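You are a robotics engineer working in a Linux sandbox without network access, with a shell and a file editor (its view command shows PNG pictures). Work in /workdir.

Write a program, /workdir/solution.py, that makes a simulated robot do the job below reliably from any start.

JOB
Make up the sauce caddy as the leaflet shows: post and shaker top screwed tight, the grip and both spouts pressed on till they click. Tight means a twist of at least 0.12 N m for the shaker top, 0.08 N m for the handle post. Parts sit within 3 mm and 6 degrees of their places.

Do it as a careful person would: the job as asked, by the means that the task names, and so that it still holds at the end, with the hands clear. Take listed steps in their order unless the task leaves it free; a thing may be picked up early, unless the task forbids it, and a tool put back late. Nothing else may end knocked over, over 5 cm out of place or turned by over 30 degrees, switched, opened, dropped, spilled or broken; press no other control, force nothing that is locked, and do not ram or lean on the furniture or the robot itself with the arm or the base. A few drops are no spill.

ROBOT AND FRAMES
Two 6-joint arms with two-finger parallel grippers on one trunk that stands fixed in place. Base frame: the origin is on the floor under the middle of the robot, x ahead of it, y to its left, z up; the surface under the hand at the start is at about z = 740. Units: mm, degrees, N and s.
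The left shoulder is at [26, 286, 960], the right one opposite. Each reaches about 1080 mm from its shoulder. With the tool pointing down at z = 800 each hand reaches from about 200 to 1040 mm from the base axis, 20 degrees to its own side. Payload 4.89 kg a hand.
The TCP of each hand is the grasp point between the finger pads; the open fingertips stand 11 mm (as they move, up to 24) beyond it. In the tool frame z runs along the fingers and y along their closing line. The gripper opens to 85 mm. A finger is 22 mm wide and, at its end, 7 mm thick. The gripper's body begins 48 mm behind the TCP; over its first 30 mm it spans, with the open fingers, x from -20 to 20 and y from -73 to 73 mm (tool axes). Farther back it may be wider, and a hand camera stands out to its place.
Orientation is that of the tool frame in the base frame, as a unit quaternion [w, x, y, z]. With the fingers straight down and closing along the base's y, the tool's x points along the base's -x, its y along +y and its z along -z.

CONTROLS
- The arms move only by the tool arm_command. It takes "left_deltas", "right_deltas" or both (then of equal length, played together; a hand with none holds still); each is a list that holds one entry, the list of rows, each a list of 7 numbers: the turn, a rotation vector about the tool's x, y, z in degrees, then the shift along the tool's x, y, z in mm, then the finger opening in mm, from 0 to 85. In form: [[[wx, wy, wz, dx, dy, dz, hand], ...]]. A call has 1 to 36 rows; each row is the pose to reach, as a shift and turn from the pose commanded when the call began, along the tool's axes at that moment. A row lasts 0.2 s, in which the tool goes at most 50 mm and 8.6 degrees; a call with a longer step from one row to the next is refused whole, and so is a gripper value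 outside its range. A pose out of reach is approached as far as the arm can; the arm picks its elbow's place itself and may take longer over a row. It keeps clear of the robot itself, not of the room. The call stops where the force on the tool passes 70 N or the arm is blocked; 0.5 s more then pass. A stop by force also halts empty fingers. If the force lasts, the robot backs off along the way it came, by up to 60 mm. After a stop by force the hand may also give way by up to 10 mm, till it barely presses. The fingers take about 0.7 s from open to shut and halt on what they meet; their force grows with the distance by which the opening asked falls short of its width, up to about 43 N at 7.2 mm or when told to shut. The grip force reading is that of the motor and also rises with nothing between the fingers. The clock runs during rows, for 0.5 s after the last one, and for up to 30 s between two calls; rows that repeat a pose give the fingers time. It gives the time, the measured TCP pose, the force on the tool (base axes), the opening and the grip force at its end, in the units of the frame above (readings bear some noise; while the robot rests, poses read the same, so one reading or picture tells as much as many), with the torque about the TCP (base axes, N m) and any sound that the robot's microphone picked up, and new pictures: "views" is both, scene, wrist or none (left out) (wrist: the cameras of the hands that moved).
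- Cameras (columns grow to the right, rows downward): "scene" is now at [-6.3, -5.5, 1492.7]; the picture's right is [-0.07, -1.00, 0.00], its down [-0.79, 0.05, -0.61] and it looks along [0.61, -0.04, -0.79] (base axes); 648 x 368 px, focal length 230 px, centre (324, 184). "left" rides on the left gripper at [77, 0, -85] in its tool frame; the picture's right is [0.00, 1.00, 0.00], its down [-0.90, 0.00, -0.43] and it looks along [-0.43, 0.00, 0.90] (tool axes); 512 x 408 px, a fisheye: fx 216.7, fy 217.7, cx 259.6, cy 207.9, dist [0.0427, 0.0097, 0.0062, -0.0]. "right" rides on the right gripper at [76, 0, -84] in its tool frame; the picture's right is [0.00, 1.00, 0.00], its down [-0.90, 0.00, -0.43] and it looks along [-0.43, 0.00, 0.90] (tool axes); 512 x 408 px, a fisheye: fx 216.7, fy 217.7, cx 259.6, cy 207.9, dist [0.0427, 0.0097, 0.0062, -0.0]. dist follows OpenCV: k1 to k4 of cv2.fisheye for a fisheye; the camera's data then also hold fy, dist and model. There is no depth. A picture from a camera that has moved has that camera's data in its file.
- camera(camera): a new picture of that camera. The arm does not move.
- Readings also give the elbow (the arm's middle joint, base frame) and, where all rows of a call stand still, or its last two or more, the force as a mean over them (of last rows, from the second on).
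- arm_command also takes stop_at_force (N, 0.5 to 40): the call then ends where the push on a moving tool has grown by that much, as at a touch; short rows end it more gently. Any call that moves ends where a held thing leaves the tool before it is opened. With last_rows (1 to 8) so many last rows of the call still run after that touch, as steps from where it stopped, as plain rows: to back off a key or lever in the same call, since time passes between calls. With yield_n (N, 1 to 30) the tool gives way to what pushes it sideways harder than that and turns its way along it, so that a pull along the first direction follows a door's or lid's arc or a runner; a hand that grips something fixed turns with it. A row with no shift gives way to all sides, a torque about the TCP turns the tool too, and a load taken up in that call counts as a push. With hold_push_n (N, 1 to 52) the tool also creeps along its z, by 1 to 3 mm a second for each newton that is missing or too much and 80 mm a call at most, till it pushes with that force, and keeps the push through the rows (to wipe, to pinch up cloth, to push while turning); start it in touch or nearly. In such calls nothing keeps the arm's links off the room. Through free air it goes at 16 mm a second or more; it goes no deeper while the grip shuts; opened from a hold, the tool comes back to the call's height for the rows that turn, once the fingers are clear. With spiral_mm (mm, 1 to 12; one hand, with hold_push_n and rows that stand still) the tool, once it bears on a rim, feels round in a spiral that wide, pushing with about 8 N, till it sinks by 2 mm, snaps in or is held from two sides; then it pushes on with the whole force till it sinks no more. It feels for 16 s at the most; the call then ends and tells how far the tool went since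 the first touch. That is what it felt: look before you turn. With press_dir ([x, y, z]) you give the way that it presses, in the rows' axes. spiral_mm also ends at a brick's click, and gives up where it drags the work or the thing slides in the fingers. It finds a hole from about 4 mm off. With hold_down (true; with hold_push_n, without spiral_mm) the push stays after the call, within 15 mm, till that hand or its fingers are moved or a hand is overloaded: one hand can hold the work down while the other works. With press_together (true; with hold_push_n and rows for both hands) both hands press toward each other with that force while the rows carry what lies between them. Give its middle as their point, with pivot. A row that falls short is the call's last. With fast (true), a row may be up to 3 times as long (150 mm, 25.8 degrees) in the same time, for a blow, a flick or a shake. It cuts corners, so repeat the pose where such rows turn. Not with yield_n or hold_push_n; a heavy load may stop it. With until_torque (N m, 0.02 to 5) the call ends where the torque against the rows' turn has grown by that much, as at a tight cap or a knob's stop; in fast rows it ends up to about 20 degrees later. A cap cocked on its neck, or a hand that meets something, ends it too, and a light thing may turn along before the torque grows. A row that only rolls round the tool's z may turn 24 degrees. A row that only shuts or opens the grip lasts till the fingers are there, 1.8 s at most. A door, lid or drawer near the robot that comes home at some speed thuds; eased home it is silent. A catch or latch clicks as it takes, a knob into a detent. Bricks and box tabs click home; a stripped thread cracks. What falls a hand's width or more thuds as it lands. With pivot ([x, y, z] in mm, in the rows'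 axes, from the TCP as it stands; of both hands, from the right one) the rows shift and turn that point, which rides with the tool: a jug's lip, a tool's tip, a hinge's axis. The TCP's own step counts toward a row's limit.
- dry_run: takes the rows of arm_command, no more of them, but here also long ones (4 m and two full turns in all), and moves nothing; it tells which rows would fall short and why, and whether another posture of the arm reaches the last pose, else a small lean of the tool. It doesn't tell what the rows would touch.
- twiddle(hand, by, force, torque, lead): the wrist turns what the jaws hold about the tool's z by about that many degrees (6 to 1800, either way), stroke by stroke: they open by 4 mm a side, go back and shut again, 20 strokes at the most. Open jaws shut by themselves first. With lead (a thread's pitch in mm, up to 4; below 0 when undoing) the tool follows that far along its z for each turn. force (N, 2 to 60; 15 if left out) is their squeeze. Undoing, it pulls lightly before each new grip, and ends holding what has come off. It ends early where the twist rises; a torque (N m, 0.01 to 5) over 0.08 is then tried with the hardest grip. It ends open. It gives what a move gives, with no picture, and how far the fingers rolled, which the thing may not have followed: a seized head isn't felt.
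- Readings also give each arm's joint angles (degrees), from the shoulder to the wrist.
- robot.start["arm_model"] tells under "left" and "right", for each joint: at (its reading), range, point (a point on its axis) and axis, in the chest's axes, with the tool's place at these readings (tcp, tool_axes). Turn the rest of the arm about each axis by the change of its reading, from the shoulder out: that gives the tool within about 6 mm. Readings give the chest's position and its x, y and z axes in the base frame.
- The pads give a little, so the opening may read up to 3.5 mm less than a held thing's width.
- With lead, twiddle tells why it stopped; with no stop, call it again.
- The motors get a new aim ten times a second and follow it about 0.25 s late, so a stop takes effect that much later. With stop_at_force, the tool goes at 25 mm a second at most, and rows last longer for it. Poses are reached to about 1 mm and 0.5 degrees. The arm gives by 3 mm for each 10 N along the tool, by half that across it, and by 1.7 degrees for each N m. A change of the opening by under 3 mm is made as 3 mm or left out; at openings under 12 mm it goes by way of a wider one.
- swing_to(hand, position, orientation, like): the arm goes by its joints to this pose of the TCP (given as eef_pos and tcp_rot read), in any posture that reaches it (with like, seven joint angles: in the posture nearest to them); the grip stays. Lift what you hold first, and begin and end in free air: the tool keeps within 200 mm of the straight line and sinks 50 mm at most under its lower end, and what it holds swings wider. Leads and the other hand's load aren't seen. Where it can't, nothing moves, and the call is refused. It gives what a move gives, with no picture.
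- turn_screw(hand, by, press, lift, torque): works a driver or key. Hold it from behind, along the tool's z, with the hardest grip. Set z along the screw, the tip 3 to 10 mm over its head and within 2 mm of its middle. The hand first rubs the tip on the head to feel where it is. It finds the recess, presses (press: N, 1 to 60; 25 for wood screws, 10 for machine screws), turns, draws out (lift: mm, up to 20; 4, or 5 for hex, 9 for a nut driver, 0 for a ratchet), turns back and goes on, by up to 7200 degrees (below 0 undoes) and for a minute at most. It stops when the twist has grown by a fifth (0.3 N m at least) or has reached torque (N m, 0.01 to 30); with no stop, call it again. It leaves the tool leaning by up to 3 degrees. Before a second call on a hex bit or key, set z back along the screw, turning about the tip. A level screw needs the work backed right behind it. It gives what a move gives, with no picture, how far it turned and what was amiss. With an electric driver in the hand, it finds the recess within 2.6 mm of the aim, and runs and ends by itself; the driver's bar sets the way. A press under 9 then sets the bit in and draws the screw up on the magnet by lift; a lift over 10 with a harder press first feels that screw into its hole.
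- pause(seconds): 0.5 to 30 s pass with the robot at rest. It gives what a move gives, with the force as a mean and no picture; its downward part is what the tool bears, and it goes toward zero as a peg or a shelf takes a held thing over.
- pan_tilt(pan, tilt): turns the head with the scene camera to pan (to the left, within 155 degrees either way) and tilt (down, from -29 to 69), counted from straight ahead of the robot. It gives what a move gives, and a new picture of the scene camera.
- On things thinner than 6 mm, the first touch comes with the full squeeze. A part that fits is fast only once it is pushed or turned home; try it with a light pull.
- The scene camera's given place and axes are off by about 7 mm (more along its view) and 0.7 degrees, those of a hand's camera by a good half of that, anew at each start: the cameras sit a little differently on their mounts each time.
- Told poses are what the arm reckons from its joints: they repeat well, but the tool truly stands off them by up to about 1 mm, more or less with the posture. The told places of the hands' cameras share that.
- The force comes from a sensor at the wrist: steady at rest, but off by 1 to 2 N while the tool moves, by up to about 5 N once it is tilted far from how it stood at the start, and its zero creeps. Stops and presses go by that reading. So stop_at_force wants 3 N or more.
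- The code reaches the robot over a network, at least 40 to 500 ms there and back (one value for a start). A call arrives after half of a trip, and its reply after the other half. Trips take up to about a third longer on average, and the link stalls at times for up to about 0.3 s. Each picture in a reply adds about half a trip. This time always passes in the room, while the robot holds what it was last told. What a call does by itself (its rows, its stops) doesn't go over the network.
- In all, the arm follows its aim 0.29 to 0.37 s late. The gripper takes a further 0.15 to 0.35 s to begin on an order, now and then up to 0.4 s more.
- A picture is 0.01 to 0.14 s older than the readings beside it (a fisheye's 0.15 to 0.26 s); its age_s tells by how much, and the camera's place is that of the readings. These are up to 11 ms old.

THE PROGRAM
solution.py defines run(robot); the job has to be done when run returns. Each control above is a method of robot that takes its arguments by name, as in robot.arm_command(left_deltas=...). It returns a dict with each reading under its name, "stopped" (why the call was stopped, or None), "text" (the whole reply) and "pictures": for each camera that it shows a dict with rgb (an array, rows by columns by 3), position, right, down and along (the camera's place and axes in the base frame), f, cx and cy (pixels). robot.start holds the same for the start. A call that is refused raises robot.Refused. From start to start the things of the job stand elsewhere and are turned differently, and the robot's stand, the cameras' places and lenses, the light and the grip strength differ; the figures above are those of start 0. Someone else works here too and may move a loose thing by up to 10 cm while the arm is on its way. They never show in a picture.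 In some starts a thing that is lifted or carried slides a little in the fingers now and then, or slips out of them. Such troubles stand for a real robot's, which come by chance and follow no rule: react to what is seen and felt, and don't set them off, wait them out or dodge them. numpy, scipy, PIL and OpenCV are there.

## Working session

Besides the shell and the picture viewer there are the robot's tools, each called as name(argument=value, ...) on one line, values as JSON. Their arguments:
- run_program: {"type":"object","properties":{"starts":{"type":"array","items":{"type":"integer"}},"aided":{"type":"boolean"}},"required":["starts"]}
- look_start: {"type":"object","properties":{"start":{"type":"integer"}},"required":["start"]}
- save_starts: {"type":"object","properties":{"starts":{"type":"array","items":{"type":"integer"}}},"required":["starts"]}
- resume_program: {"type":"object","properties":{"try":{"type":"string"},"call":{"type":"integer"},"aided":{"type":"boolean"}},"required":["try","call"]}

Start 0 reads:
time_s: 0.0
left_eef_pos: [642.9, 135.3, 1008.2]
left_tcp_rot: [0.0, 0.001, 1.0, 0.0]
left_contact_force: [0.0, 0.0, 0.0]
left_ft_torque: [0.0, 0.0, 0.0]
left_gripper_width: 85.2
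left_finger_force: 0.0
left_joint angles: [14.1, 21.7, 0.0, 83.8, 105.4, 90.0, 14.0]
left_elbow: [210.7, 375.0, 1354.8]
right_eef_pos: [558.3, -365.6, 1037.5]
right_tcp_rot: [0.0, 0.0, 1.0, 0.0]
right_contact_force: [0.0, 0.0, 0.0]
right_ft_torque: [0.0, 0.0, 0.0]
right_gripper_width: 85.2
right_finger_force: 0.1
right_joint angles: [-9.3, 0.7, 0.0, 104.9, 105.6, 90.0, -9.3]
right_elbow: [67.0, -414.0, 1385.0]
chest position: [-0.1, -0.0, 960.1]
chest axes: [[1.0, 0.0, 0.0], [0.0, 1.0, 0.0], [0.0, 0.0, 1.0]]
head pan, tilt: [-3.9, 52.2]
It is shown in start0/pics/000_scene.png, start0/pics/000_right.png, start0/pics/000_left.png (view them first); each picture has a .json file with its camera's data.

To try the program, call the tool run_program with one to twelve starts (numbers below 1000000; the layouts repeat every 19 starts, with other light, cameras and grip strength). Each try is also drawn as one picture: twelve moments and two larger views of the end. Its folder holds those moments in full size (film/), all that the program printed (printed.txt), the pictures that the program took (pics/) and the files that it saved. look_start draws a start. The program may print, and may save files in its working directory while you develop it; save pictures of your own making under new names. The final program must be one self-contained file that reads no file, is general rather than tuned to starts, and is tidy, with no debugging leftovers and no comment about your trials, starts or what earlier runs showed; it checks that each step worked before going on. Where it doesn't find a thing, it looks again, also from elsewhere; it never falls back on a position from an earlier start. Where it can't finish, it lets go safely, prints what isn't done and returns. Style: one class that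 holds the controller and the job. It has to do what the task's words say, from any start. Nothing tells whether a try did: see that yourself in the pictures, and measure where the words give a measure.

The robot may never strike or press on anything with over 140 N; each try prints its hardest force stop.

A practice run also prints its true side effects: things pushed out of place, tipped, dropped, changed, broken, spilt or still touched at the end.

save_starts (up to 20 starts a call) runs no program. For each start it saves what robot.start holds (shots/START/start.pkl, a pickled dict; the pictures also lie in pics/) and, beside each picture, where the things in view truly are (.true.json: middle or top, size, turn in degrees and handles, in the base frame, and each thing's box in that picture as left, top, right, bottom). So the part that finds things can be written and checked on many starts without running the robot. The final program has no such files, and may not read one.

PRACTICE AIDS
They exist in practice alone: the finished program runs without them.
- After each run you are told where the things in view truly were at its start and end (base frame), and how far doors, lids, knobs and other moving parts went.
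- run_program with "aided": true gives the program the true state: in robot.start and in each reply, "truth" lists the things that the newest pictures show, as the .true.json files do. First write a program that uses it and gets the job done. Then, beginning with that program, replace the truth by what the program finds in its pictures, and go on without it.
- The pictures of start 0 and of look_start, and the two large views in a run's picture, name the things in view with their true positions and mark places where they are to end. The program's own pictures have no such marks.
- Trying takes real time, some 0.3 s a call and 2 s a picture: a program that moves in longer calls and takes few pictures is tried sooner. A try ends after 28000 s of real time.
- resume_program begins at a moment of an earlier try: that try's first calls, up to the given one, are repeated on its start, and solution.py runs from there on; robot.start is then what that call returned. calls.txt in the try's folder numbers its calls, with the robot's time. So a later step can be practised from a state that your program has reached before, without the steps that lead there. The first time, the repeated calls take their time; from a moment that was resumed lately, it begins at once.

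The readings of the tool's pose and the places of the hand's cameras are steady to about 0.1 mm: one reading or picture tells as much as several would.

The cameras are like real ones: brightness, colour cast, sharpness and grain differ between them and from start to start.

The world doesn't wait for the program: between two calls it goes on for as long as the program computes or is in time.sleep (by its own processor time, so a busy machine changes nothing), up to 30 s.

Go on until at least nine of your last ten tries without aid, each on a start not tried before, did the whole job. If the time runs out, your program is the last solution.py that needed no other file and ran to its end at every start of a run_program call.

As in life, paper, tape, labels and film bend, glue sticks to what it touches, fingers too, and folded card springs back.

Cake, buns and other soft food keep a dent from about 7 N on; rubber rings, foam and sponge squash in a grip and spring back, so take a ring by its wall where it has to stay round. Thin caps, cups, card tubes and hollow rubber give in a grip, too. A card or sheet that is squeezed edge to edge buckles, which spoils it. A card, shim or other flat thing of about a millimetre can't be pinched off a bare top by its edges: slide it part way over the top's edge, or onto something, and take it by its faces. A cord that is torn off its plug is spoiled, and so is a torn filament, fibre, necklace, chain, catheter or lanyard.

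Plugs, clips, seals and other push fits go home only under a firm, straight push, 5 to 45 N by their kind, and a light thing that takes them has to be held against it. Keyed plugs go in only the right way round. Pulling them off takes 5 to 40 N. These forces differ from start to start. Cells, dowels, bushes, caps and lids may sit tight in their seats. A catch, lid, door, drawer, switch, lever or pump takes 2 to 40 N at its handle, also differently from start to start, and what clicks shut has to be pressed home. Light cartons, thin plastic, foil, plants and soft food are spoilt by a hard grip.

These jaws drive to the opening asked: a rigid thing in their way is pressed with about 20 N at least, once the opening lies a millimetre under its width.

```bash
cd /workdir; ls -laR . | head -50; cat start0/pics/*.json; nproc; free -g; python3 -c "import cv2, scipy, numpy; print(cv2.__version__, scipy.__version__, numpy.__version__)"; python3 --version
```

```text
.:
total 16
drwxr-xr-x  4 agent agent 4096 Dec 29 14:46 .
drwxr-xr-x 22 root  root  4096 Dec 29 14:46 ..
drwxr-xr-x  2 agent agent 4096 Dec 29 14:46 pics
drwxr-xr-x  3 agent agent 4096 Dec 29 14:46 start0

./pics:
total 8
drwxr-xr-x 2 agent agent 4096 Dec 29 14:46 .
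drwxr-xr-x 4 agent agent 4096 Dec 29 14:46 ..

./start0:
total 12
drwxr-xr-x 3 agent agent 4096 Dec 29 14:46 .
drwxr-xr-x 4 agent agent 4096 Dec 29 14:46 ..
drwxr-xr-x 2 agent agent 4096 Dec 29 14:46 pics

./start0/pics:
total 928
drwxr-xr-x 2 agent agent   4096 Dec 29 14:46 .
drwxr-xr-x 3 agent agent   4096 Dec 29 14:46 ..
-rw-r--r-- 1 agent agent    265 Jan  1  1970 000_left.json
-rw-r--r-- 1 agent agent 292731 Jan  1  1970 000_left.png
-rw-r--r-- 1 agent agent    267 Jan  1  1970 000_right.json
-rw-r--r-- 1 agent agent 290136 Jan  1  1970 000_right.png
-rw-r--r-- 1 agent agent    195 Jan  1  1970 000_scene.json
-rw-r--r-- 1 agent agent 341035 Jan  1  1970 000_scene.png
{"position": [566.0, 134.6, 1094.4], "right": [0.0001, 1.0, 0.0008], "down": [0.9031, -0.0004, 0.4293], "along": [0.4293, 0.0006, -0.9031], "f": 216.7, "cx": 259.6, "cy": 207.9, "fy": 217.7, "dist": [0.0427, 0.0097, 0.0062, -0.0], "model": "fisheye", "age_s": 0.19}{"position": [482.0, -365.9, 1122.0], "right": [-0.0016, 1.0, 0.0013], "down": [0.9029, 0.0009, 0.4298], "along": [0.4298, 0.0019, -0.9029], "f": 216.7, "cx": 259.6, "cy": 207.9, "fy": 217.7, "dist": [0.0427, 0.0097, 0.0062, -0.0], "model": "fisheye", "age_s": 0.176}{"position": [-6.3, -5.5, 1492.7], "right": [-0.0687, -0.9976, 0.0], "down": [-0.7887, 0.0543, -0.6123], "along": [0.6109, -0.0421, -0.7906], "f": 229.6, "cx": 324.0, "cy": 184.0, "age_s": 0.025}2
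               total        used        free      shared  buff/cache   available
Mem:               3           0           3           0           0           3
Swap:              0           0           0
4.12.0 1.16.1 2.3.5
Python 3.13.15
```

View /workdir/start0/pics/000_scene.png

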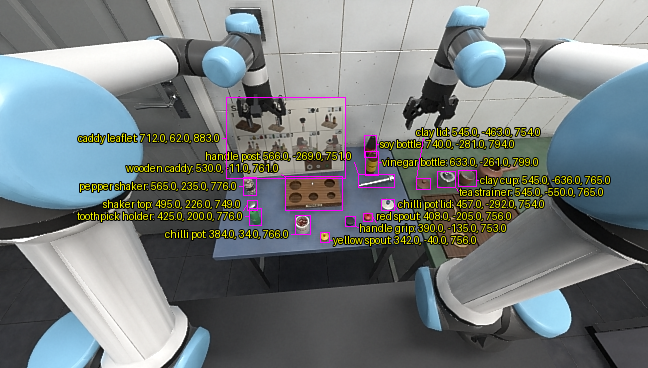

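View /workdir/start0/pics/000_left.png

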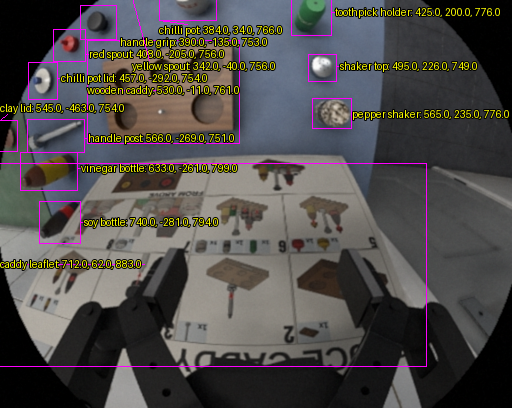

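View /workdir/start0/pics/000_right.png

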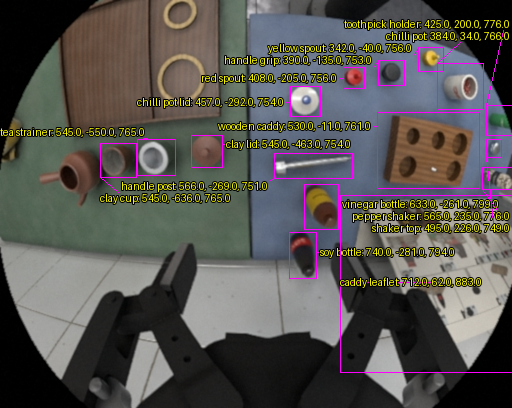

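save_starts(starts=[0,1,2,3,4,5,6,7,8,9,10,11,12,13,14,15,16,17,18])

```text
shots/0: start.pkl, pics/000_scene.true.json, pics/000_right.true.json, pics/000_left.true.json
shots/1: start.pkl, pics/000_scene.true.json, pics/000_right.true.json, pics/000_left.true.json
shots/2: start.pkl, pics/000_scene.true.json, pics/000_right.true.json, pics/000_left.true.json
shots/3: start.pkl, pics/000_scene.true.json, pics/000_right.true.json, pics/000_left.true.json
shots/4: start.pkl, pics/000_scene.true.json, pics/000_right.true.json, pics/000_left.true.json
shots/5: start.pkl, pics/000_scene.true.json, pics/000_right.true.json, pics/000_left.true.json
shots/6: start.pkl, pics/000_scene.true.json, pics/000_right.true.json, pics/000_left.true.json
shots/7: start.pkl, pics/000_scene.true.json, pics/000_right.true.json, pics/000_left.true.json
shots/8: start.pkl, pics/000_scene.true.json, pics/000_right.true.json, pics/000_left.true.json
shots/9: start.pkl, pics/000_scene.true.json, pics/000_right.true.json, pics/000_left.true.json
shots/10: start.pkl, pics/000_scene.true.json, pics/000_right.true.json, pics/000_left.true.json
shots/11: start.pkl, pics/000_scene.true.json, pics/000_right.true.json, pics/000_left.true.json
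shots/12: start.pkl, pics/000_scene.true.json, pics/000_right.true.json, pics/000_left.true.json
shots/13: start.pkl, pics/000_scene.true.json, pics/000_right.true.json, pics/000_left.true.json
shots/14: start.pkl, pics/000_scene.true.json, pics/000_right.true.json, pics/000_left.true.json
shots/15: start.pkl, pics/000_scene.true.json, pics/000_right.true.json, pics/000_left.true.json
shots/16: start.pkl, pics/000_scene.true.json, pics/000_right.true.json, pics/000_left.true.json
shots/17: start.pkl, pics/000_scene.true.json, pics/000_right.true.json, pics/000_left.true.json
shots/18: start.pkl, pics/000_scene.true.json, pics/000_right.true.json, pics/000_left.true.json
```

```bash
cd /workdir; ls shots/0 shots/0/pics; cat shots/0/pics/000_scene.true.json; echo; python3 -c "
import pickle
d=pickle.load(open('shots/0/start.pkl','rb'))
for k,v in d.items():
    if k=='pictures':
        for c,p in v.items(): print(c,{a:(b if a!='rgb' else b.shape) for a,b in p.items()})
    else: print(k,repr(v))
"
python3 -c "
import cv2
for n in ['scene','left','right']:
    im=cv2.imread(f'shots/0/pics/000_{n}.png'); cv2.imwrite(f'/tmp/{n}.png',cv2.resize(im,None,fx=2.5,fy=2.5,interpolation=cv2.INTER_CUBIC))
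"
```

```text
shots/0:
pics
start.pkl

shots/0/pics:
000_left.json
000_left.png
000_left.true.json
000_right.json
000_right.png
000_right.true.json
000_scene.json
000_scene.png
000_scene.true.json
{"time_s": 0.0, "things": [{"name": "wooden caddy", "centre": [530.0, -11.0, 761.0], "size": [210.0, 128.0, 42.0], "yaw": -90.0, "tilt": 0, "foot_top_z": [740.0, 782.0], "box": [285, 176, 342, 210]}, {"name": "soy bottle", "centre": [740.0, -281.0, 794.0], "size": [46.0, 46.0, 108.0], "yaw": -55.0, "tilt": 0, "foot_top_z": [740.0, 848.0], "box": [364, 135, 376, 157]}, {"name": "vinegar bottle", "centre": [633.0, -261.0, 799.0], "size": [42.0, 42.0, 118.0], "yaw": 88.0, "tilt": 0, "foot_top_z": [740.0, 858.0], "box": [365, 151, 378, 175]}, {"name": "chilli pot", "centre": [384.0, 34.0, 766.0], "size": [48.0, 48.0, 52.0], "yaw": -115.0, "tilt": 0, "foot_top_z": [740.0, 792.0], "box": [295, 215, 310, 234]}, {"name": "pepper shaker", "centre": [565.0, 235.0, 776.0], "size": [36.0, 36.0, 73.0], "yaw": 20.0, "tilt": 0, "foot_top_z": [740.0, 813.0], "box": [243, 177, 256, 195]}, {"name": "toothpick holder", "centre": [425.0, 200.0, 776.0], "size": [31.0, 31.0, 72.0], "yaw": 49.0, "tilt": 0, "foot_top_z": [740.0, 812.0], "box": [249, 208, 261, 225]}, {"name": "chilli pot lid", "centre": [457.0, -292.0, 754.0], "size": [48.0, 48.0, 28.0], "yaw": -19.0, "tilt": 0, "foot_top_z": [740.0, 768.0], "box": [381, 199, 394, 210]}, {"name": "handle post", "centre": [566.0, -269.0, 751.0], "size": [32.0, 32.0, 146.0], "yaw": 98.0, "tilt": 95, "foot_top_z": [730.0, 773.0], "box": [358, 174, 394, 187]}, {"name": "handle grip", "centre": [390.0, -135.0, 753.0], "size": [34.0, 34.0, 26.0], "yaw": -117.0, "tilt": 0, "foot_top_z": [740.0, 766.0], "box": [345, 216, 355, 226]}, {"name": "red spout", "centre":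 [408.0, -205.0, 756.0], "size": [28.0, 28.0, 33.0], "yaw": 28.0, "tilt": 0, "foot_top_z": [740.0, 773.0], "box": [363, 213, 372, 221]}, {"name": "yellow spout", "centre": [342.0, -40.0, 756.0], "size": [28.0, 28.0, 33.0], "yaw": -79.0, "tilt": 0, "foot_top_z": [740.0, 773.0], "box": [320, 232, 329, 242]}, {"name": "shaker top", "centre": [495.0, 226.0, 749.0], "size": [35.0, 35.0, 18.0], "yaw": -170.0, "tilt": 0, "foot_top_z": [740.0, 758.0], "box": [247, 200, 257, 210]}, {"name": "caddy leaflet", "centre": [712.0, 62.0, 883.0], "size": [420.0, 145.0, 287.0], "yaw": -88.0, "tilt": 0, "foot_top_z": [740.0, 1027.0], "box": [226, 97, 345, 178]}, {"name": "clay lid", "centre": [545.0, -463.0, 754.0], "size": [56.0, 56.0, 29.0], "yaw": -90.0, "tilt": 0, "foot_top_z": [740.0, 769.0], "box": [416, 178, 430, 189]}, {"name": "tea strainer", "centre": [545.0, -550.0, 765.0], "size": [56.0, 56.0, 50.0], "yaw": -90.0, "tilt": 0, "foot_top_z": [740.0, 790.0], "box": [437, 171, 455, 187]}, {"name": "clay cup", "centre": [545.0, -636.0, 765.0], "size": [54.0, 53.0, 50.0], "yaw": -90.0, "tilt": 0, "foot_top_z": [740.0, 790.0], "box": [458, 170, 476, 186]}]}
stopped None
text 'time_s: 0.0\nleft_eef_pos: [642.9, 135.3, 1008.2]\nleft_tcp_rot: [0.0, 0.001, 1.0, 0.0]\nleft_contact_force: [0.0, 0.0, 0.0]\nleft_ft_torque: [0.0, 0.0, 0.0]\nleft_gripper_width: 85.2\nleft_finger_force: 0.0\nleft_joint angles: [14.1, 21.7, 0.0, 83.8, 105.4, 90.0, 14.0]\nleft_elbow: [210.7, 375.0, 1354.8]\nright_eef_pos: [558.3, -365.6, 1037.5]\nright_tcp_rot: [0.0, 0.0, 1.0, 0.0]\nright_contact_force: [0.0, 0.0, 0.0]\nright_ft_torque: [0.0, 0.0, 0.0]\nright_gripper_width: 85.2\nright_finger_force: 0.1\nright_joint angles: [-9.3, 0.7, 0.0, 104.9, 105.6, 90.0, -9.3]\nright_elbow: [67.0, -414.0, 1385.0]\nchest position: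 [-0.1, -0.0, 960.1]\nchest axes: [[1.0, 0.0, 0.0], [0.0, 1.0, 0.0], [0.0, 0.0, 1.0]]\nhead pan, tilt: [-3.9, 52.2]'
time_s 0.0
left_eef_pos [642.9, 135.3, 1008.2]
left_tcp_rot [0.0, 0.001, 1.0, 0.0]
left_contact_force [0.0, 0.0, 0.0]
left_ft_torque [0.0, 0.0, 0.0]
left_gripper_width 85.2
left_finger_force 0.0
left_joint angles [14.1, 21.7, 0.0, 83.8, 105.4, 90.0, 14.0]
left_elbow [210.7, 375.0, 1354.8]
right_eef_pos [558.3, -365.6, 1037.5]
right_tcp_rot [0.0, 0.0, 1.0, 0.0]
right_contact_force [0.0, 0.0, 0.0]
right_ft_torque [0.0, 0.0, 0.0]
right_gripper_width 85.2
right_finger_force 0.1
right_joint angles [-9.3, 0.7, 0.0, 104.9, 105.6, 90.0, -9.3]
right_elbow [67.0, -414.0, 1385.0]
chest position [-0.1, -0.0, 960.1]
chest axes [[1.0, 0.0, 0.0], [0.0, 1.0, 0.0], [0.0, 0.0, 1.0]]
head pan, tilt [-3.9, 52.2]
scene {'position': array([  -6.3,   -5.5, 1492.7]), 'right': array([-0.0687, -0.9976,  0.    ]), 'down': array([-0.7887,  0.0543, -0.6123]), 'along': array([ 0.6109, -0.0421, -0.7906]), 'f': 229.6, 'cx': 324.0, 'cy': 184.0, 'age_s': 0.025, 'rgb': (368, 648, 3)}
right {'position': array([ 482. , -365.9, 1122. ]), 'right': array([-0.0016,  1.    ,  0.0013]), 'down': array([9.029e-01, 9.000e-04, 4.298e-01]), 'along': array([ 0.4298,  0.0019, -0.9029]), 'f': 216.7, 'cx': 259.6, 'cy': 207.9, 'fy': 217.7, 'dist': array([ 0.0427,  0.0097,  0.0062, -0.    ]), 'model': 'fisheye', 'age_s': 0.176, 'rgb': (408, 512, 3)}
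left {'position': array([ 566. ,  134.6, 1094.4]), 'right': array([1.e-04, 1.e+00, 8.e-04]), 'down': array([ 9.031e-01, -4.000e-04,  4.293e-01]), 'along': array([ 4.293e-01,  6.000e-04, -9.031e-01]), 'f': 216.7, 'cx': 259.6, 'cy': 207.9, 'fy': 217.7, 'dist': array([ 0.0427,  0.0097,  0.0062, -0.    ]), 'model': 'fisheye', 'age_s': 0.19, 'rgb': (408, 512, 3)}
arm_model {'left': {'at': [14.1, 21.67, 0.0, 83.79, 105.42, 89.97, 14.03], 'range': [[-170.0, 170.0], [-95.0, 112.0], [0.0, 0.0], [2.0, 164.0], [-66.0, 273.0], [-170.0, 170.0], [-175.0, 175.0]], 'point': [[60.0, 420.0, 0.0], [26.4, 286.2, 0.0], [26.4, 286.2, 0.0], [210.5, 375.0, 395.0], [576.9, 283.0, 290.4], [546.0, 159.8, 290.4], [642.9, 135.4, 190.4]], 'axis': [[0.0, 0.0, -1.0], [0.2435, 0.9699, 0.0], [0.0, 0.0, 0.0], [0.2435, 0.9699, 0.0], [-0.2435, -0.9699, 0.0], [0.9699, -0.2435, -0.0008], [0.0008, 0.0002, 1.0]], 'slides': [False, False, False, False, False, False, False], 'tcp': [642.8, 135.4, 48.3], 'tool_axes': [[-1.0, 0.0012, 0.0008], [0.0012, 1.0, -0.0002], [-0.0008, -0.0002, -1.0]]}, 'right': {'at': [-9.31, 0.74, 0.0, 104.89, 105.63, 89.97, -9.33], 'range': [[-170.0, 170.0], [-95.0, 112.0], [0.0, 0.0], [2.0, 164.0], [-66.0, 273.0], [-170.0, 170.0], [-175.0, 175.0]], 'point': [[60.0, -420.0, 0.0], [82.3, -283.8, 0.0], [82.3, -283.8, 0.0], [66.6, -414.0, 425.0], [439.1, -475.1, 319.3], [459.6, -349.8, 319.3], [558.3, -365.9, 219.3]], 'axis': [[0.0, 0.0, 1.0], [0.1618, 0.9868, 0.0], [0.0, 0.0, 0.0], [0.1618, 0.9868, 0.0], [-0.1618, -0.9868, 0.0], [-0.9868, 0.1618, 0.0001], [0.0, 0.0005, -1.0]], 'slides': [False, False, False, False, False, False, False], 'tcp': [558.3, -365.8, 77.3], 'tool_axes': [[-1.0, -0.0003, 0.0], [-0.0003, 1.0, 0.0005], [0.0, 0.0005, -1.0]]}}
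```

View /tmp/scene.png

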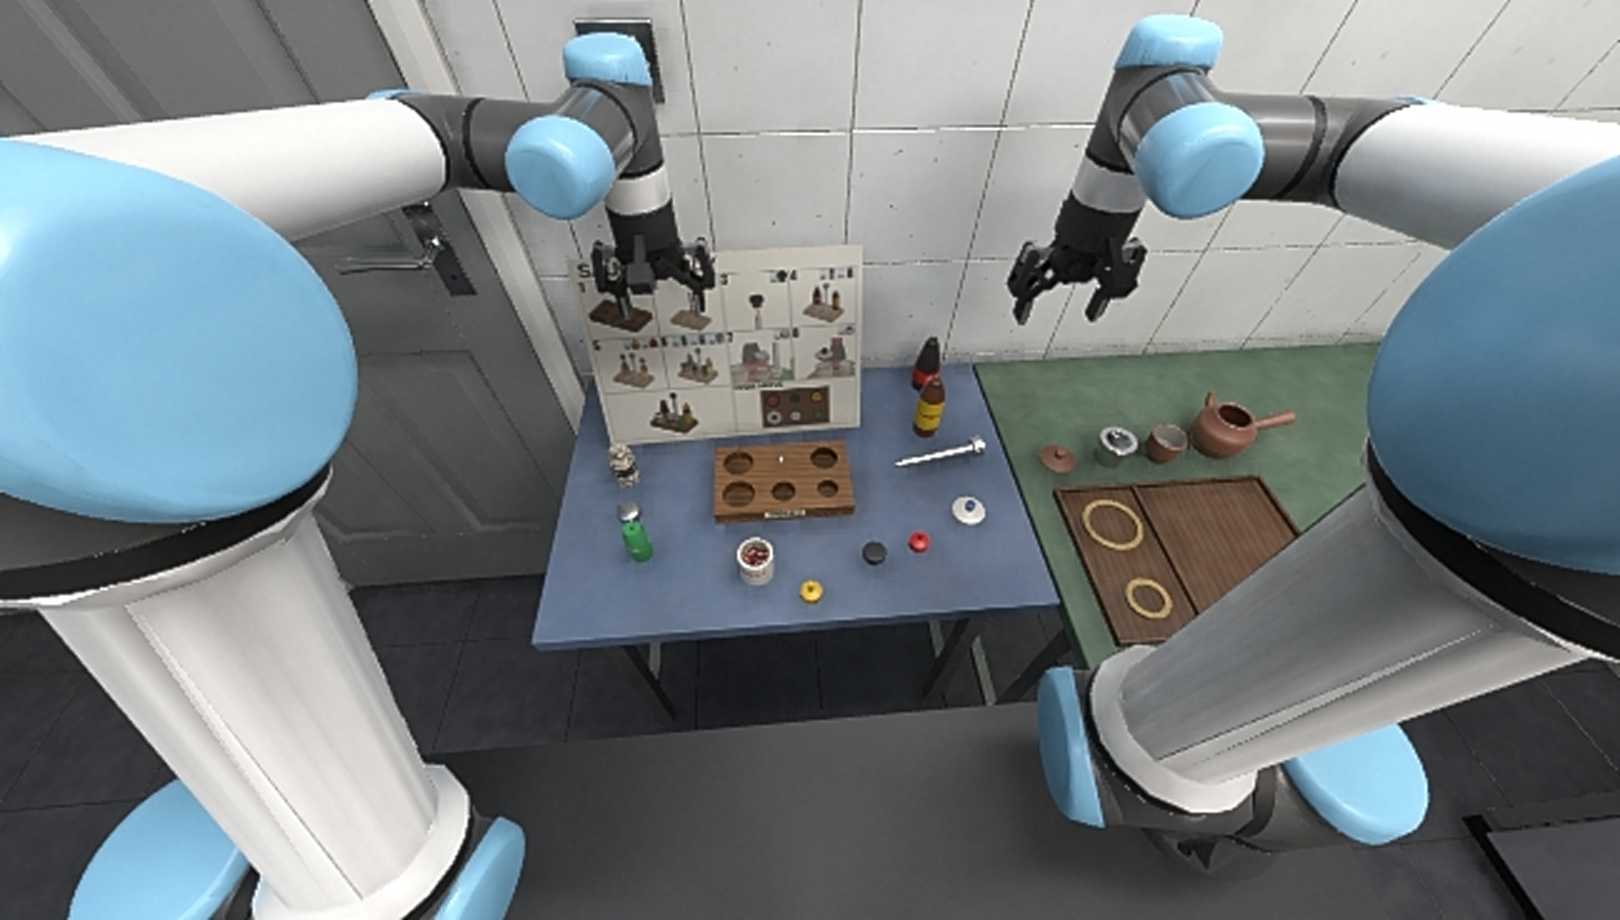

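View /tmp/left.png

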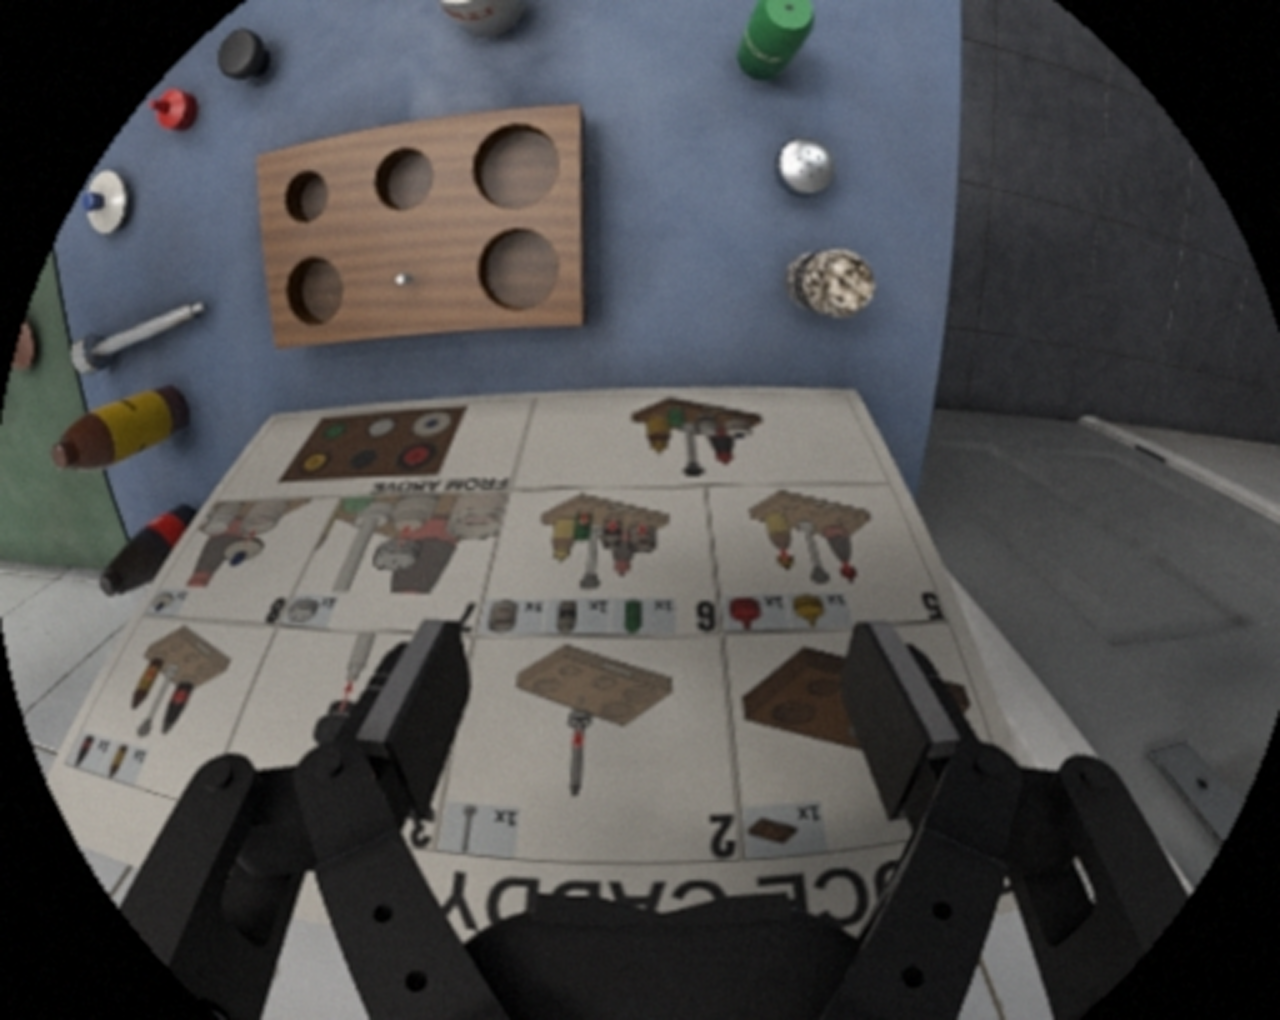

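View /tmp/right.png

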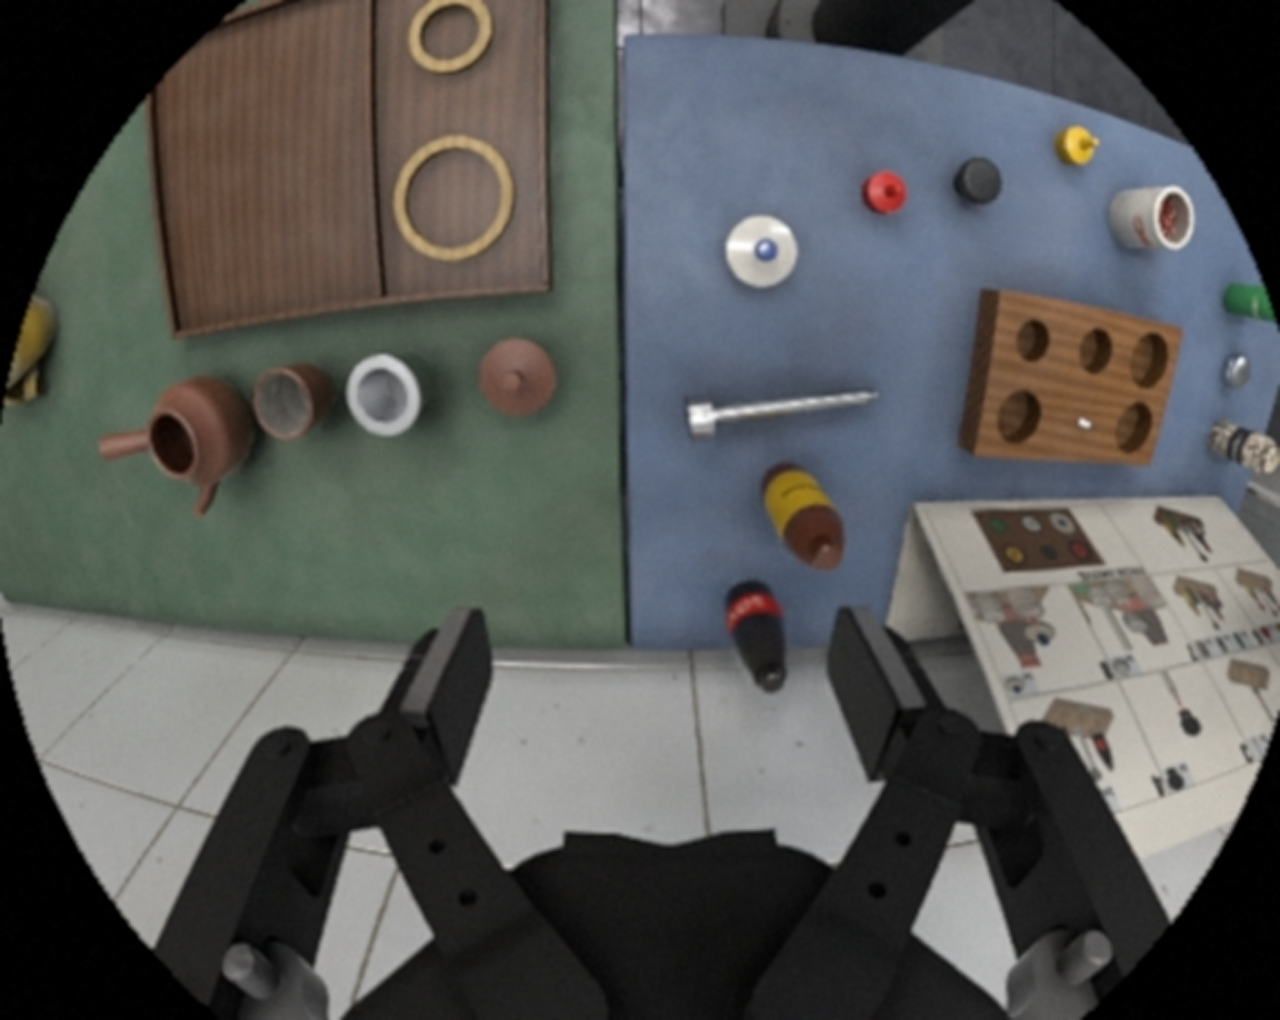

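```bash
cd /workdir; python3 -c "
import cv2, numpy as np, json, pickle
ims=[]
for s in range(19):
    im=cv2.imread(f'shots/{s}/pics/000_scene.png')[60:290,140:500]
    im=cv2.resize(im,None,fx=1.5,fy=1.5,interpolation=cv2.INTER_CUBIC)
    cv2.putText(im,str(s),(5,20),0,0.7,(0,255,255),2)
    ims.append(im)
ims.append(ims[0]*0);ims.append(ims[0]*0)
cv2.imwrite('/tmp/a.png',np.vstack([np.hstack(ims[i*3:i*3+3]) for i in range(4)]))
cv2.imwrite('/tmp/b.png',np.vstack([np.hstack(ims[i*3:i*3+3]) for i in range(4,7)]))
for s in range(19):
    t={}
    for c in ['scene','left','right']:
        for x in json.load(open(f'shots/{s}/pics/000_{c}.true.json'))['things']: t[x['name']]=x
    d=pickle.load(open(f'shots/{s}/start.pkl','rb'))
    print(s,d['left_eef_pos'],d['right_eef_pos'],d['chest position'],d['head pan, tilt'])
    print('   ','; '.join(f\"{n.replace('handle ','')[:14]} {[int(v) for v in x['centre']]} {int(x['yaw'])}\"+(f\" t{x['tilt']}\" if x['tilt'] else '') for n,x in t.items() if n in ('wooden caddy','handle post','caddy leaflet')), [n for n in t][13:])
"
```

```text
0 [642.9, 135.3, 1008.2] [558.3, -365.6, 1037.5] [-0.1, -0.0, 960.1] [-3.9, 52.2]
    wooden caddy [530, -11, 761] -90; post [566, -269, 751] 98 t95; caddy leaflet [712, 62, 883] -88 ['clay lid', 'tea strainer', 'clay cup']
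1 [557.8, 54.7, 1055.3] [537.5, -428.1, 1009.8] [0.1, 0.2, 960.0] [-8.0, 51.2]
    wooden caddy [593, -119, 761] -89; post [430, -273, 751] -98 t95; caddy leaflet [758, -70, 883] -88 ['caddy leaflet', 'tea strainer', 'clay cup']
2 [657.1, 253.0, 1048.5] [657.9, -367.2, 1004.4] [0.2, -0.0, 959.9] [-6.3, 49.7]
    wooden caddy [707, 1, 761] -93; post [701, -360, 751] 123 t95; caddy leaflet [866, 45, 883] -90 ['tea strainer', 'light switch rocker', 'caddy leaflet']
3 [545.2, 130.4, 1080.2] [610.6, -280.4, 1034.8] [0.0, -0.1, 960.0] [-0.9, 47.5]
    wooden caddy [697, -31, 761] -90; post [621, -202, 751] 180 t95; caddy leaflet [865, 62, 883] -91 ['tea strainer', 'caddy leaflet', 'light switch rocker']
4 [533.7, 172.2, 1067.6] [623.8, -288.8, 1067.8] [-0.1, 0.1, 960.0] [4.6, 49.8]
    wooden caddy [603, 58, 761] -87; post [589, -149, 751] 113 t95; caddy leaflet [803, 13, 883] -85 ['tea strainer', 'caddy leaflet', 'light switch rocker']
5 [549.6, 109.9, 992.7] [611.6, -363.8, 1066.1] [0.0, -0.1, 960.0] [-9.2, 46.9]
    wooden caddy [730, -44, 761] -109; post [576, -206, 751] 179 t95; caddy leaflet [922, 14, 883] -89 ['tea strainer', 'caddy leaflet', 'tea tray']
6 [597.0, 230.5, 1094.7] [612.2, -266.9, 1013.0] [-0.1, -0.1, 960.1] [1.3, 49.0]
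    wooden caddy [623, -4, 761] 90; post [690, -204, 751] -22 t95; caddy leaflet [820, 100, 883] -90 ['light switch rocker', 'tea strainer', 'caddy leaflet']
7 [646.3, 37.9, 1006.6] [523.4, -448.6, 1026.0] [-0.2, -0.2, 960.2] [-31.0, 49.7]
    wooden caddy [436, -67, 761] -175; post [426, -318, 751] 177 t95; caddy leaflet [716, -55, 883] -90 ['clay lid', 'tea strainer', 'clay cup']
8 [533.5, 171.7, 1031.1] [643.2, -257.7, 1041.7] [-0.2, 0.0, 960.1] [-5.1, 56.8]
    wooden caddy [515, 19, 761] 174; post [333, 52, 751] 157 t95; caddy leaflet [716, 45, 883] -90 ['clay lid', 'tea strainer', 'door lever']
9 [560.3, 213.3, 1085.1] [658.6, -392.8, 1036.1] [-0.1, -0.1, 960.0] [-5.4, 49.2]
    wooden caddy [645, -20, 761] -88; post [501, -30, 751] -137 t95 ['tea strainer', 'clay cup', 'light switch rocker']
10 [544.9, 129.8, 1007.5] [591.7, -404.8, 1034.1] [-0.0, 0.1, 960.1] [-6.3, 54.9]
    wooden caddy [436, -39, 761] 98; post [504, -247, 751] -103 t95; caddy leaflet [692, 18, 883] -90 ['clay lid', 'tea strainer', 'light switch rocker']
11 [572.0, 182.5, 1089.1] [572.8, -379.2, 1090.9] [-0.0, -0.0, 959.9] [1.7, 50.6]
    wooden caddy [712, -24, 761] -99; post [539, -48, 750] -131 t95; caddy leaflet [915, 28, 883] -90 ['tea strainer', 'tea tray', 'caddy leaflet']
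12 [582.5, 319.9, 1061.3] [543.6, -137.1, 1072.7] [-0.1, -0.1, 959.9] [4.2, 52.7]
    wooden caddy [681, -47, 761] -69; post [486, -251, 751] -57 t95; caddy leaflet [866, 45, 883] -90 ['door lever']
13 [697.8, 308.6, 1047.5] [626.6, -268.3, 1029.1] [-0.1, -0.1, 960.0] [9.3, 56.7]
    wooden caddy [579, 52, 761] -103; post [675, -146, 751] 22 t95; caddy leaflet [762, 132, 883] -89 ['clay lid', 'tea strainer', 'door lever']
14 [544.4, 133.4, 1080.1] [596.9, -336.7, 1092.5] [-0.2, -0.1, 960.0] [-7.5, 46.4]
    wooden caddy [697, -89, 761] -95; post [736, -258, 751] 1 t95; caddy leaflet [866, -5, 883] -90 ['caddy leaflet', 'light switch rocker', 'tea strainer']
15 [549.4, 109.9, 1077.3] [691.4, -339.3, 995.8] [-0.1, -0.0, 960.0] [-6.4, 47.4]
    wooden caddy [687, -67, 761] -2; post [603, -196, 751] 171 t95 ['tea strainer', 'tea tray', 'clay cup']
16 [602.4, 147.0, 1034.2] [569.0, -447.2, 1078.9] [0.2, 0.1, 960.0] [-11.4, 47.4]
    wooden caddy [687, -75, 761] -90; post [687, -383, 751] 34 t94; caddy leaflet [852, -29, 883] -88 ['clay lid', 'tea strainer', 'light switch rocker']
17 [550.2, 104.8, 1051.1] [619.8, -301.1, 1060.0] [-0.2, -0.1, 959.9] [1.3, 48.2]
    wooden caddy [641, -78, 761] 3; post [489, -223, 746] -60 t90; caddy leaflet [861, 157, 883] -90 ['tea strainer', 'caddy leaflet', 'clay cup']
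18 [633.2, 227.1, 1070.6] [498.0, -258.2, 1087.5] [-0.1, -0.0, 960.2] [-1.4, 45.5]
    wooden caddy [716, -11, 761] -98; post [859, -201, 751] 168 t95; caddy leaflet [915, 74, 883] -90 ['light switch rocker']
```

View /tmp/a.png

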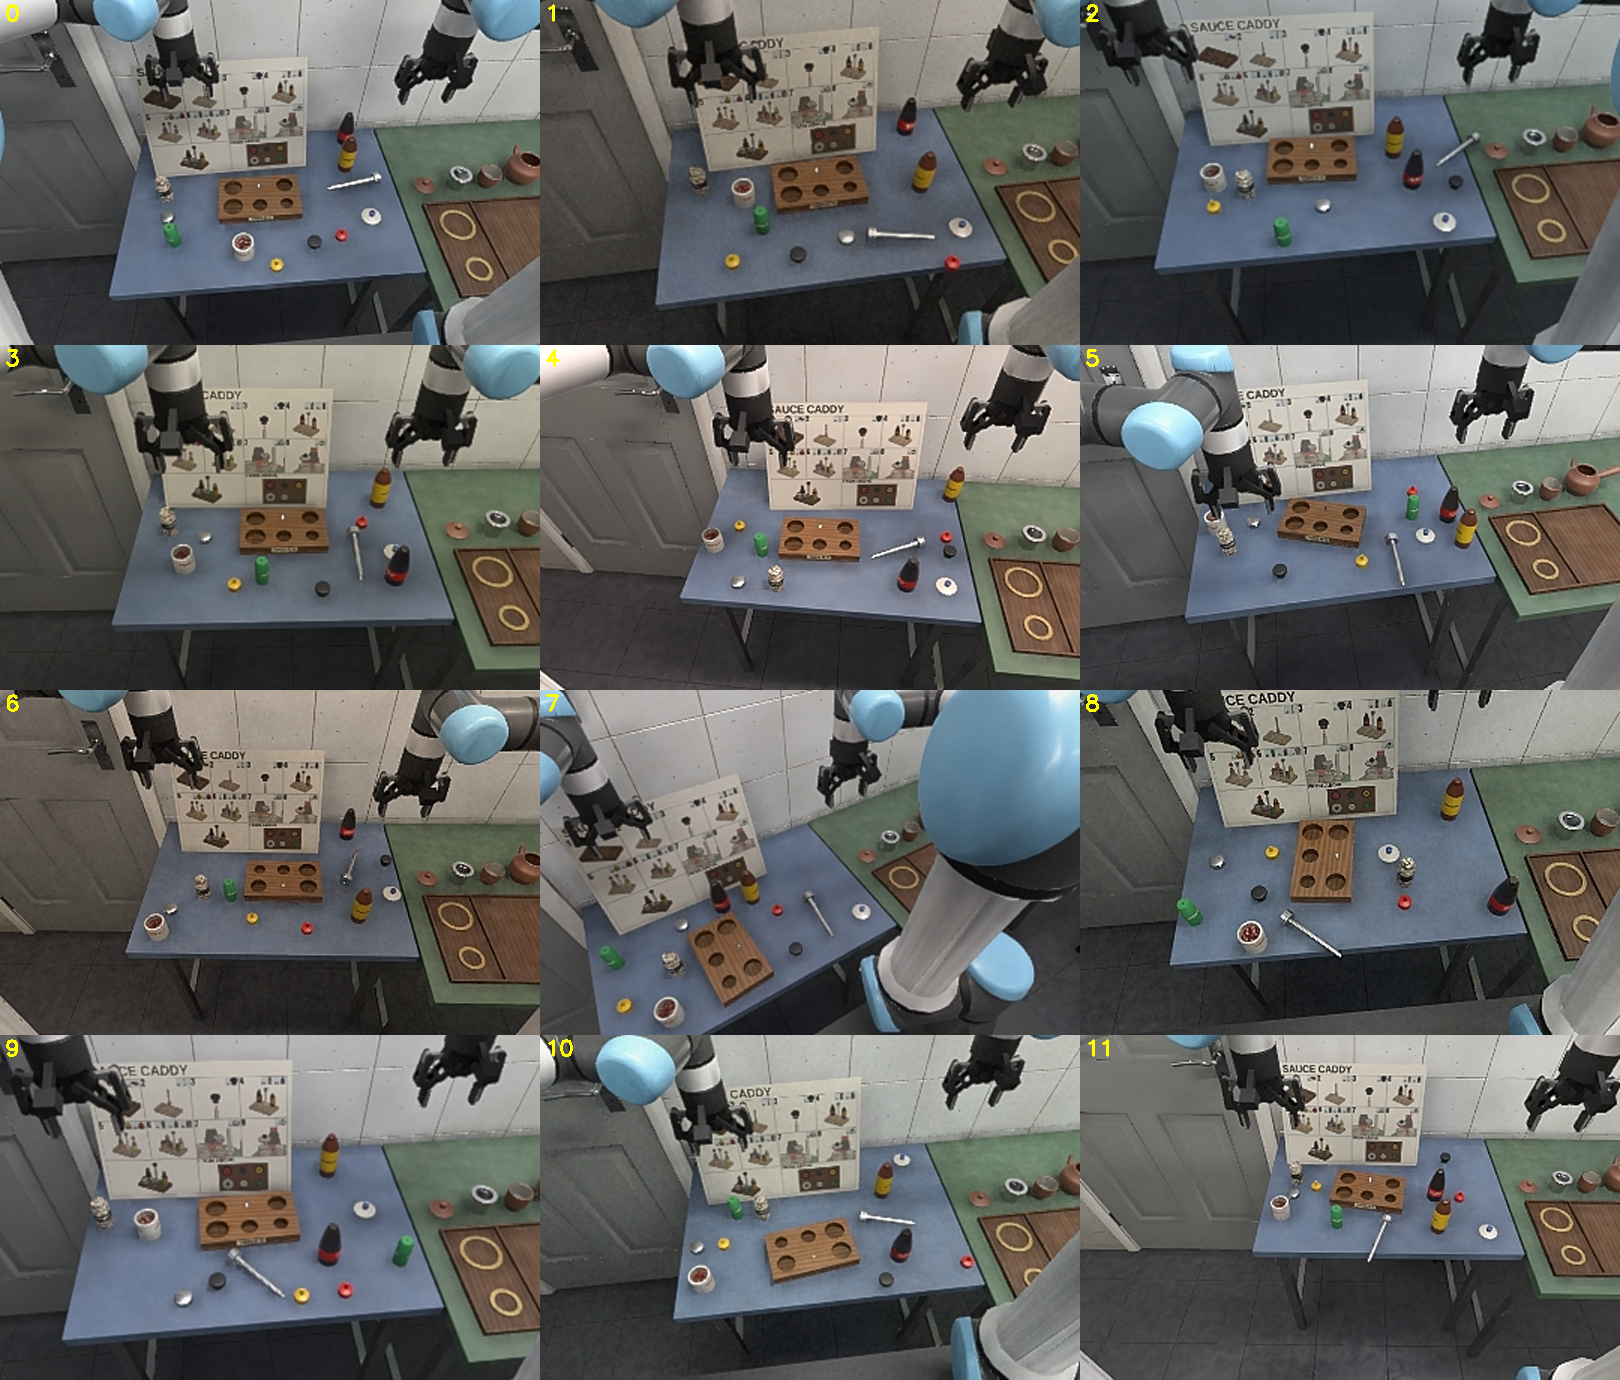

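View /tmp/b.png

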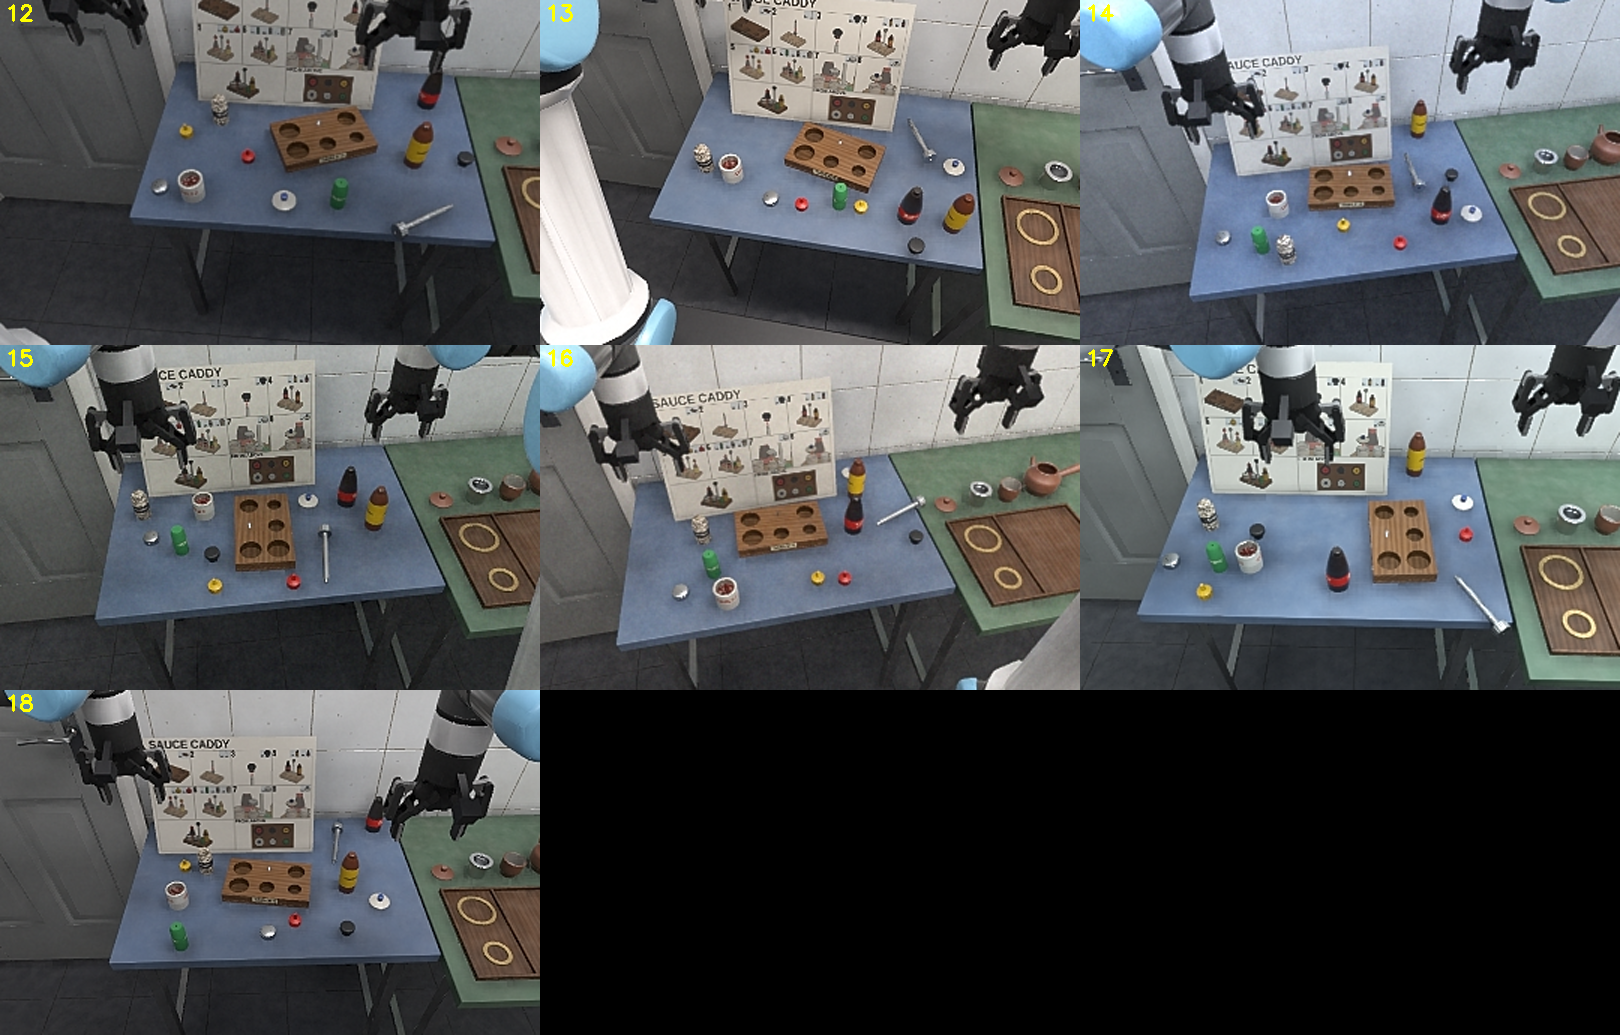

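```bash
cd /workdir; python3 -c "
import cv2, numpy as np, json, pickle
names=['wooden caddy','soy bottle','vinegar bottle','chilli pot','pepper shaker','toothpick holder','chilli pot lid','handle post','handle grip','red spout','yellow spout','shaker top','caddy leaflet']
sz={}
for s in range(19):
    t={}
    for c in ['scene','left','right']:
        for x in json.load(open(f'shots/{s}/pics/000_{c}.true.json'))['things']: t[x['name']]=x
    for n,x in t.items(): sz.setdefault(n,set()).add((tuple(x['size']),tuple(x['foot_top_z']),x['tilt'],tuple(k for k in x if k not in ('name','centre','size','yaw','tilt','foot_top_z','box'))))
    print(s,' '.join(f\"{n.split()[0][:3] if n.split()[0] not in ('handle',) and 'lid' not in n else n.split()[-1][:4]}({int(t[n]['centre'][0])},{int(t[n]['centre'][1])})\" if n in t else n+'?' for n in names))
for n in sz: print(n,sz[n])
for s in range(19):
    d=pickle.load(open(f'shots/{s}/start.pkl','rb'))
    p=d['pictures']
    print(s,p['scene']['position'],p['scene']['f'],p['scene']['rgb'].shape,[ (p[h]['f'],p[h]['cx'],p[h]['cy'],p[h].get('model'),p[h]['rgb'].shape) for h in ('left','right')], p['left']['position']-d['left_eef_pos'])
"
```

```text
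0 woo(530,-11) soy(740,-281) vin(633,-261) chi(384,34) pep(565,235) too(425,200) lid(457,-292) post(566,-269) grip(390,-135) red(408,-205) yel(342,-40) sha(495,226) cad(712,62)
1 woo(593,-119) soy(759,-380) vin(563,-360) chi(580,54) pep(624,154) too(493,18) lid(435,-411) post(430,-273) grip(412,-49) red(353,-361) yel(419,85) sha(445,-157) cad(758,-70)Traceback (most recent call last):
  File "<string>", line 9, in <module>
    for n,x in t.items(): sz.setdefault(n,set()).add((tuple(x['size']),tuple(x['foot_top_z']),x['tilt'],tuple(k for k in x if k not in ('name','centre','size','yaw','tilt','foot_top_z','box'))))
                                                            ~^^^^^^^^
KeyError: 'size'
```

look_start(start=17)

```text
time_s: 0.0
left_eef_pos: [550.2, 104.8, 1051.1]
left_tcp_rot: [0.002, 0.002, 1.0, 0.001]
left_contact_force: [0.0, 0.0, 0.0]
left_ft_torque: [0.0, 0.0, 0.0]
left_gripper_width: 85.0
left_finger_force: 0.0
left_joint angles: [19.6, 11.4, 0.0, 90.9, 102.5, 90.2, 19.3]
left_elbow: [137.0, 385.2, 1376.8]
right_eef_pos: [619.8, -301.1, 1060.0]
right_tcp_rot: [0.0, 0.0, 1.0, 0.0]
right_contact_force: [0.0, 0.0, 0.0]
right_ft_torque: [0.0, 0.0, 0.0]
right_gripper_width: 85.0
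right_finger_force: 0.0
right_joint angles: [-1.6, 9.7, 0.0, 91.6, 101.3, 90.0, -1.6]
right_elbow: [131.8, -415.0, 1379.0]
chest position: [-0.2, -0.1, 959.9]
chest axes: [[1.0, 0.0004, 0.0], [-0.0004, 1.0, 0.0], [0.0, 0.0, 1.0]]
head pan, tilt: [1.3, 48.2]
pictures: runs/002_start17/pics/000_scene.png, runs/002_start17/pics/000_right.png, runs/002_start17/pics/000_left.png
```

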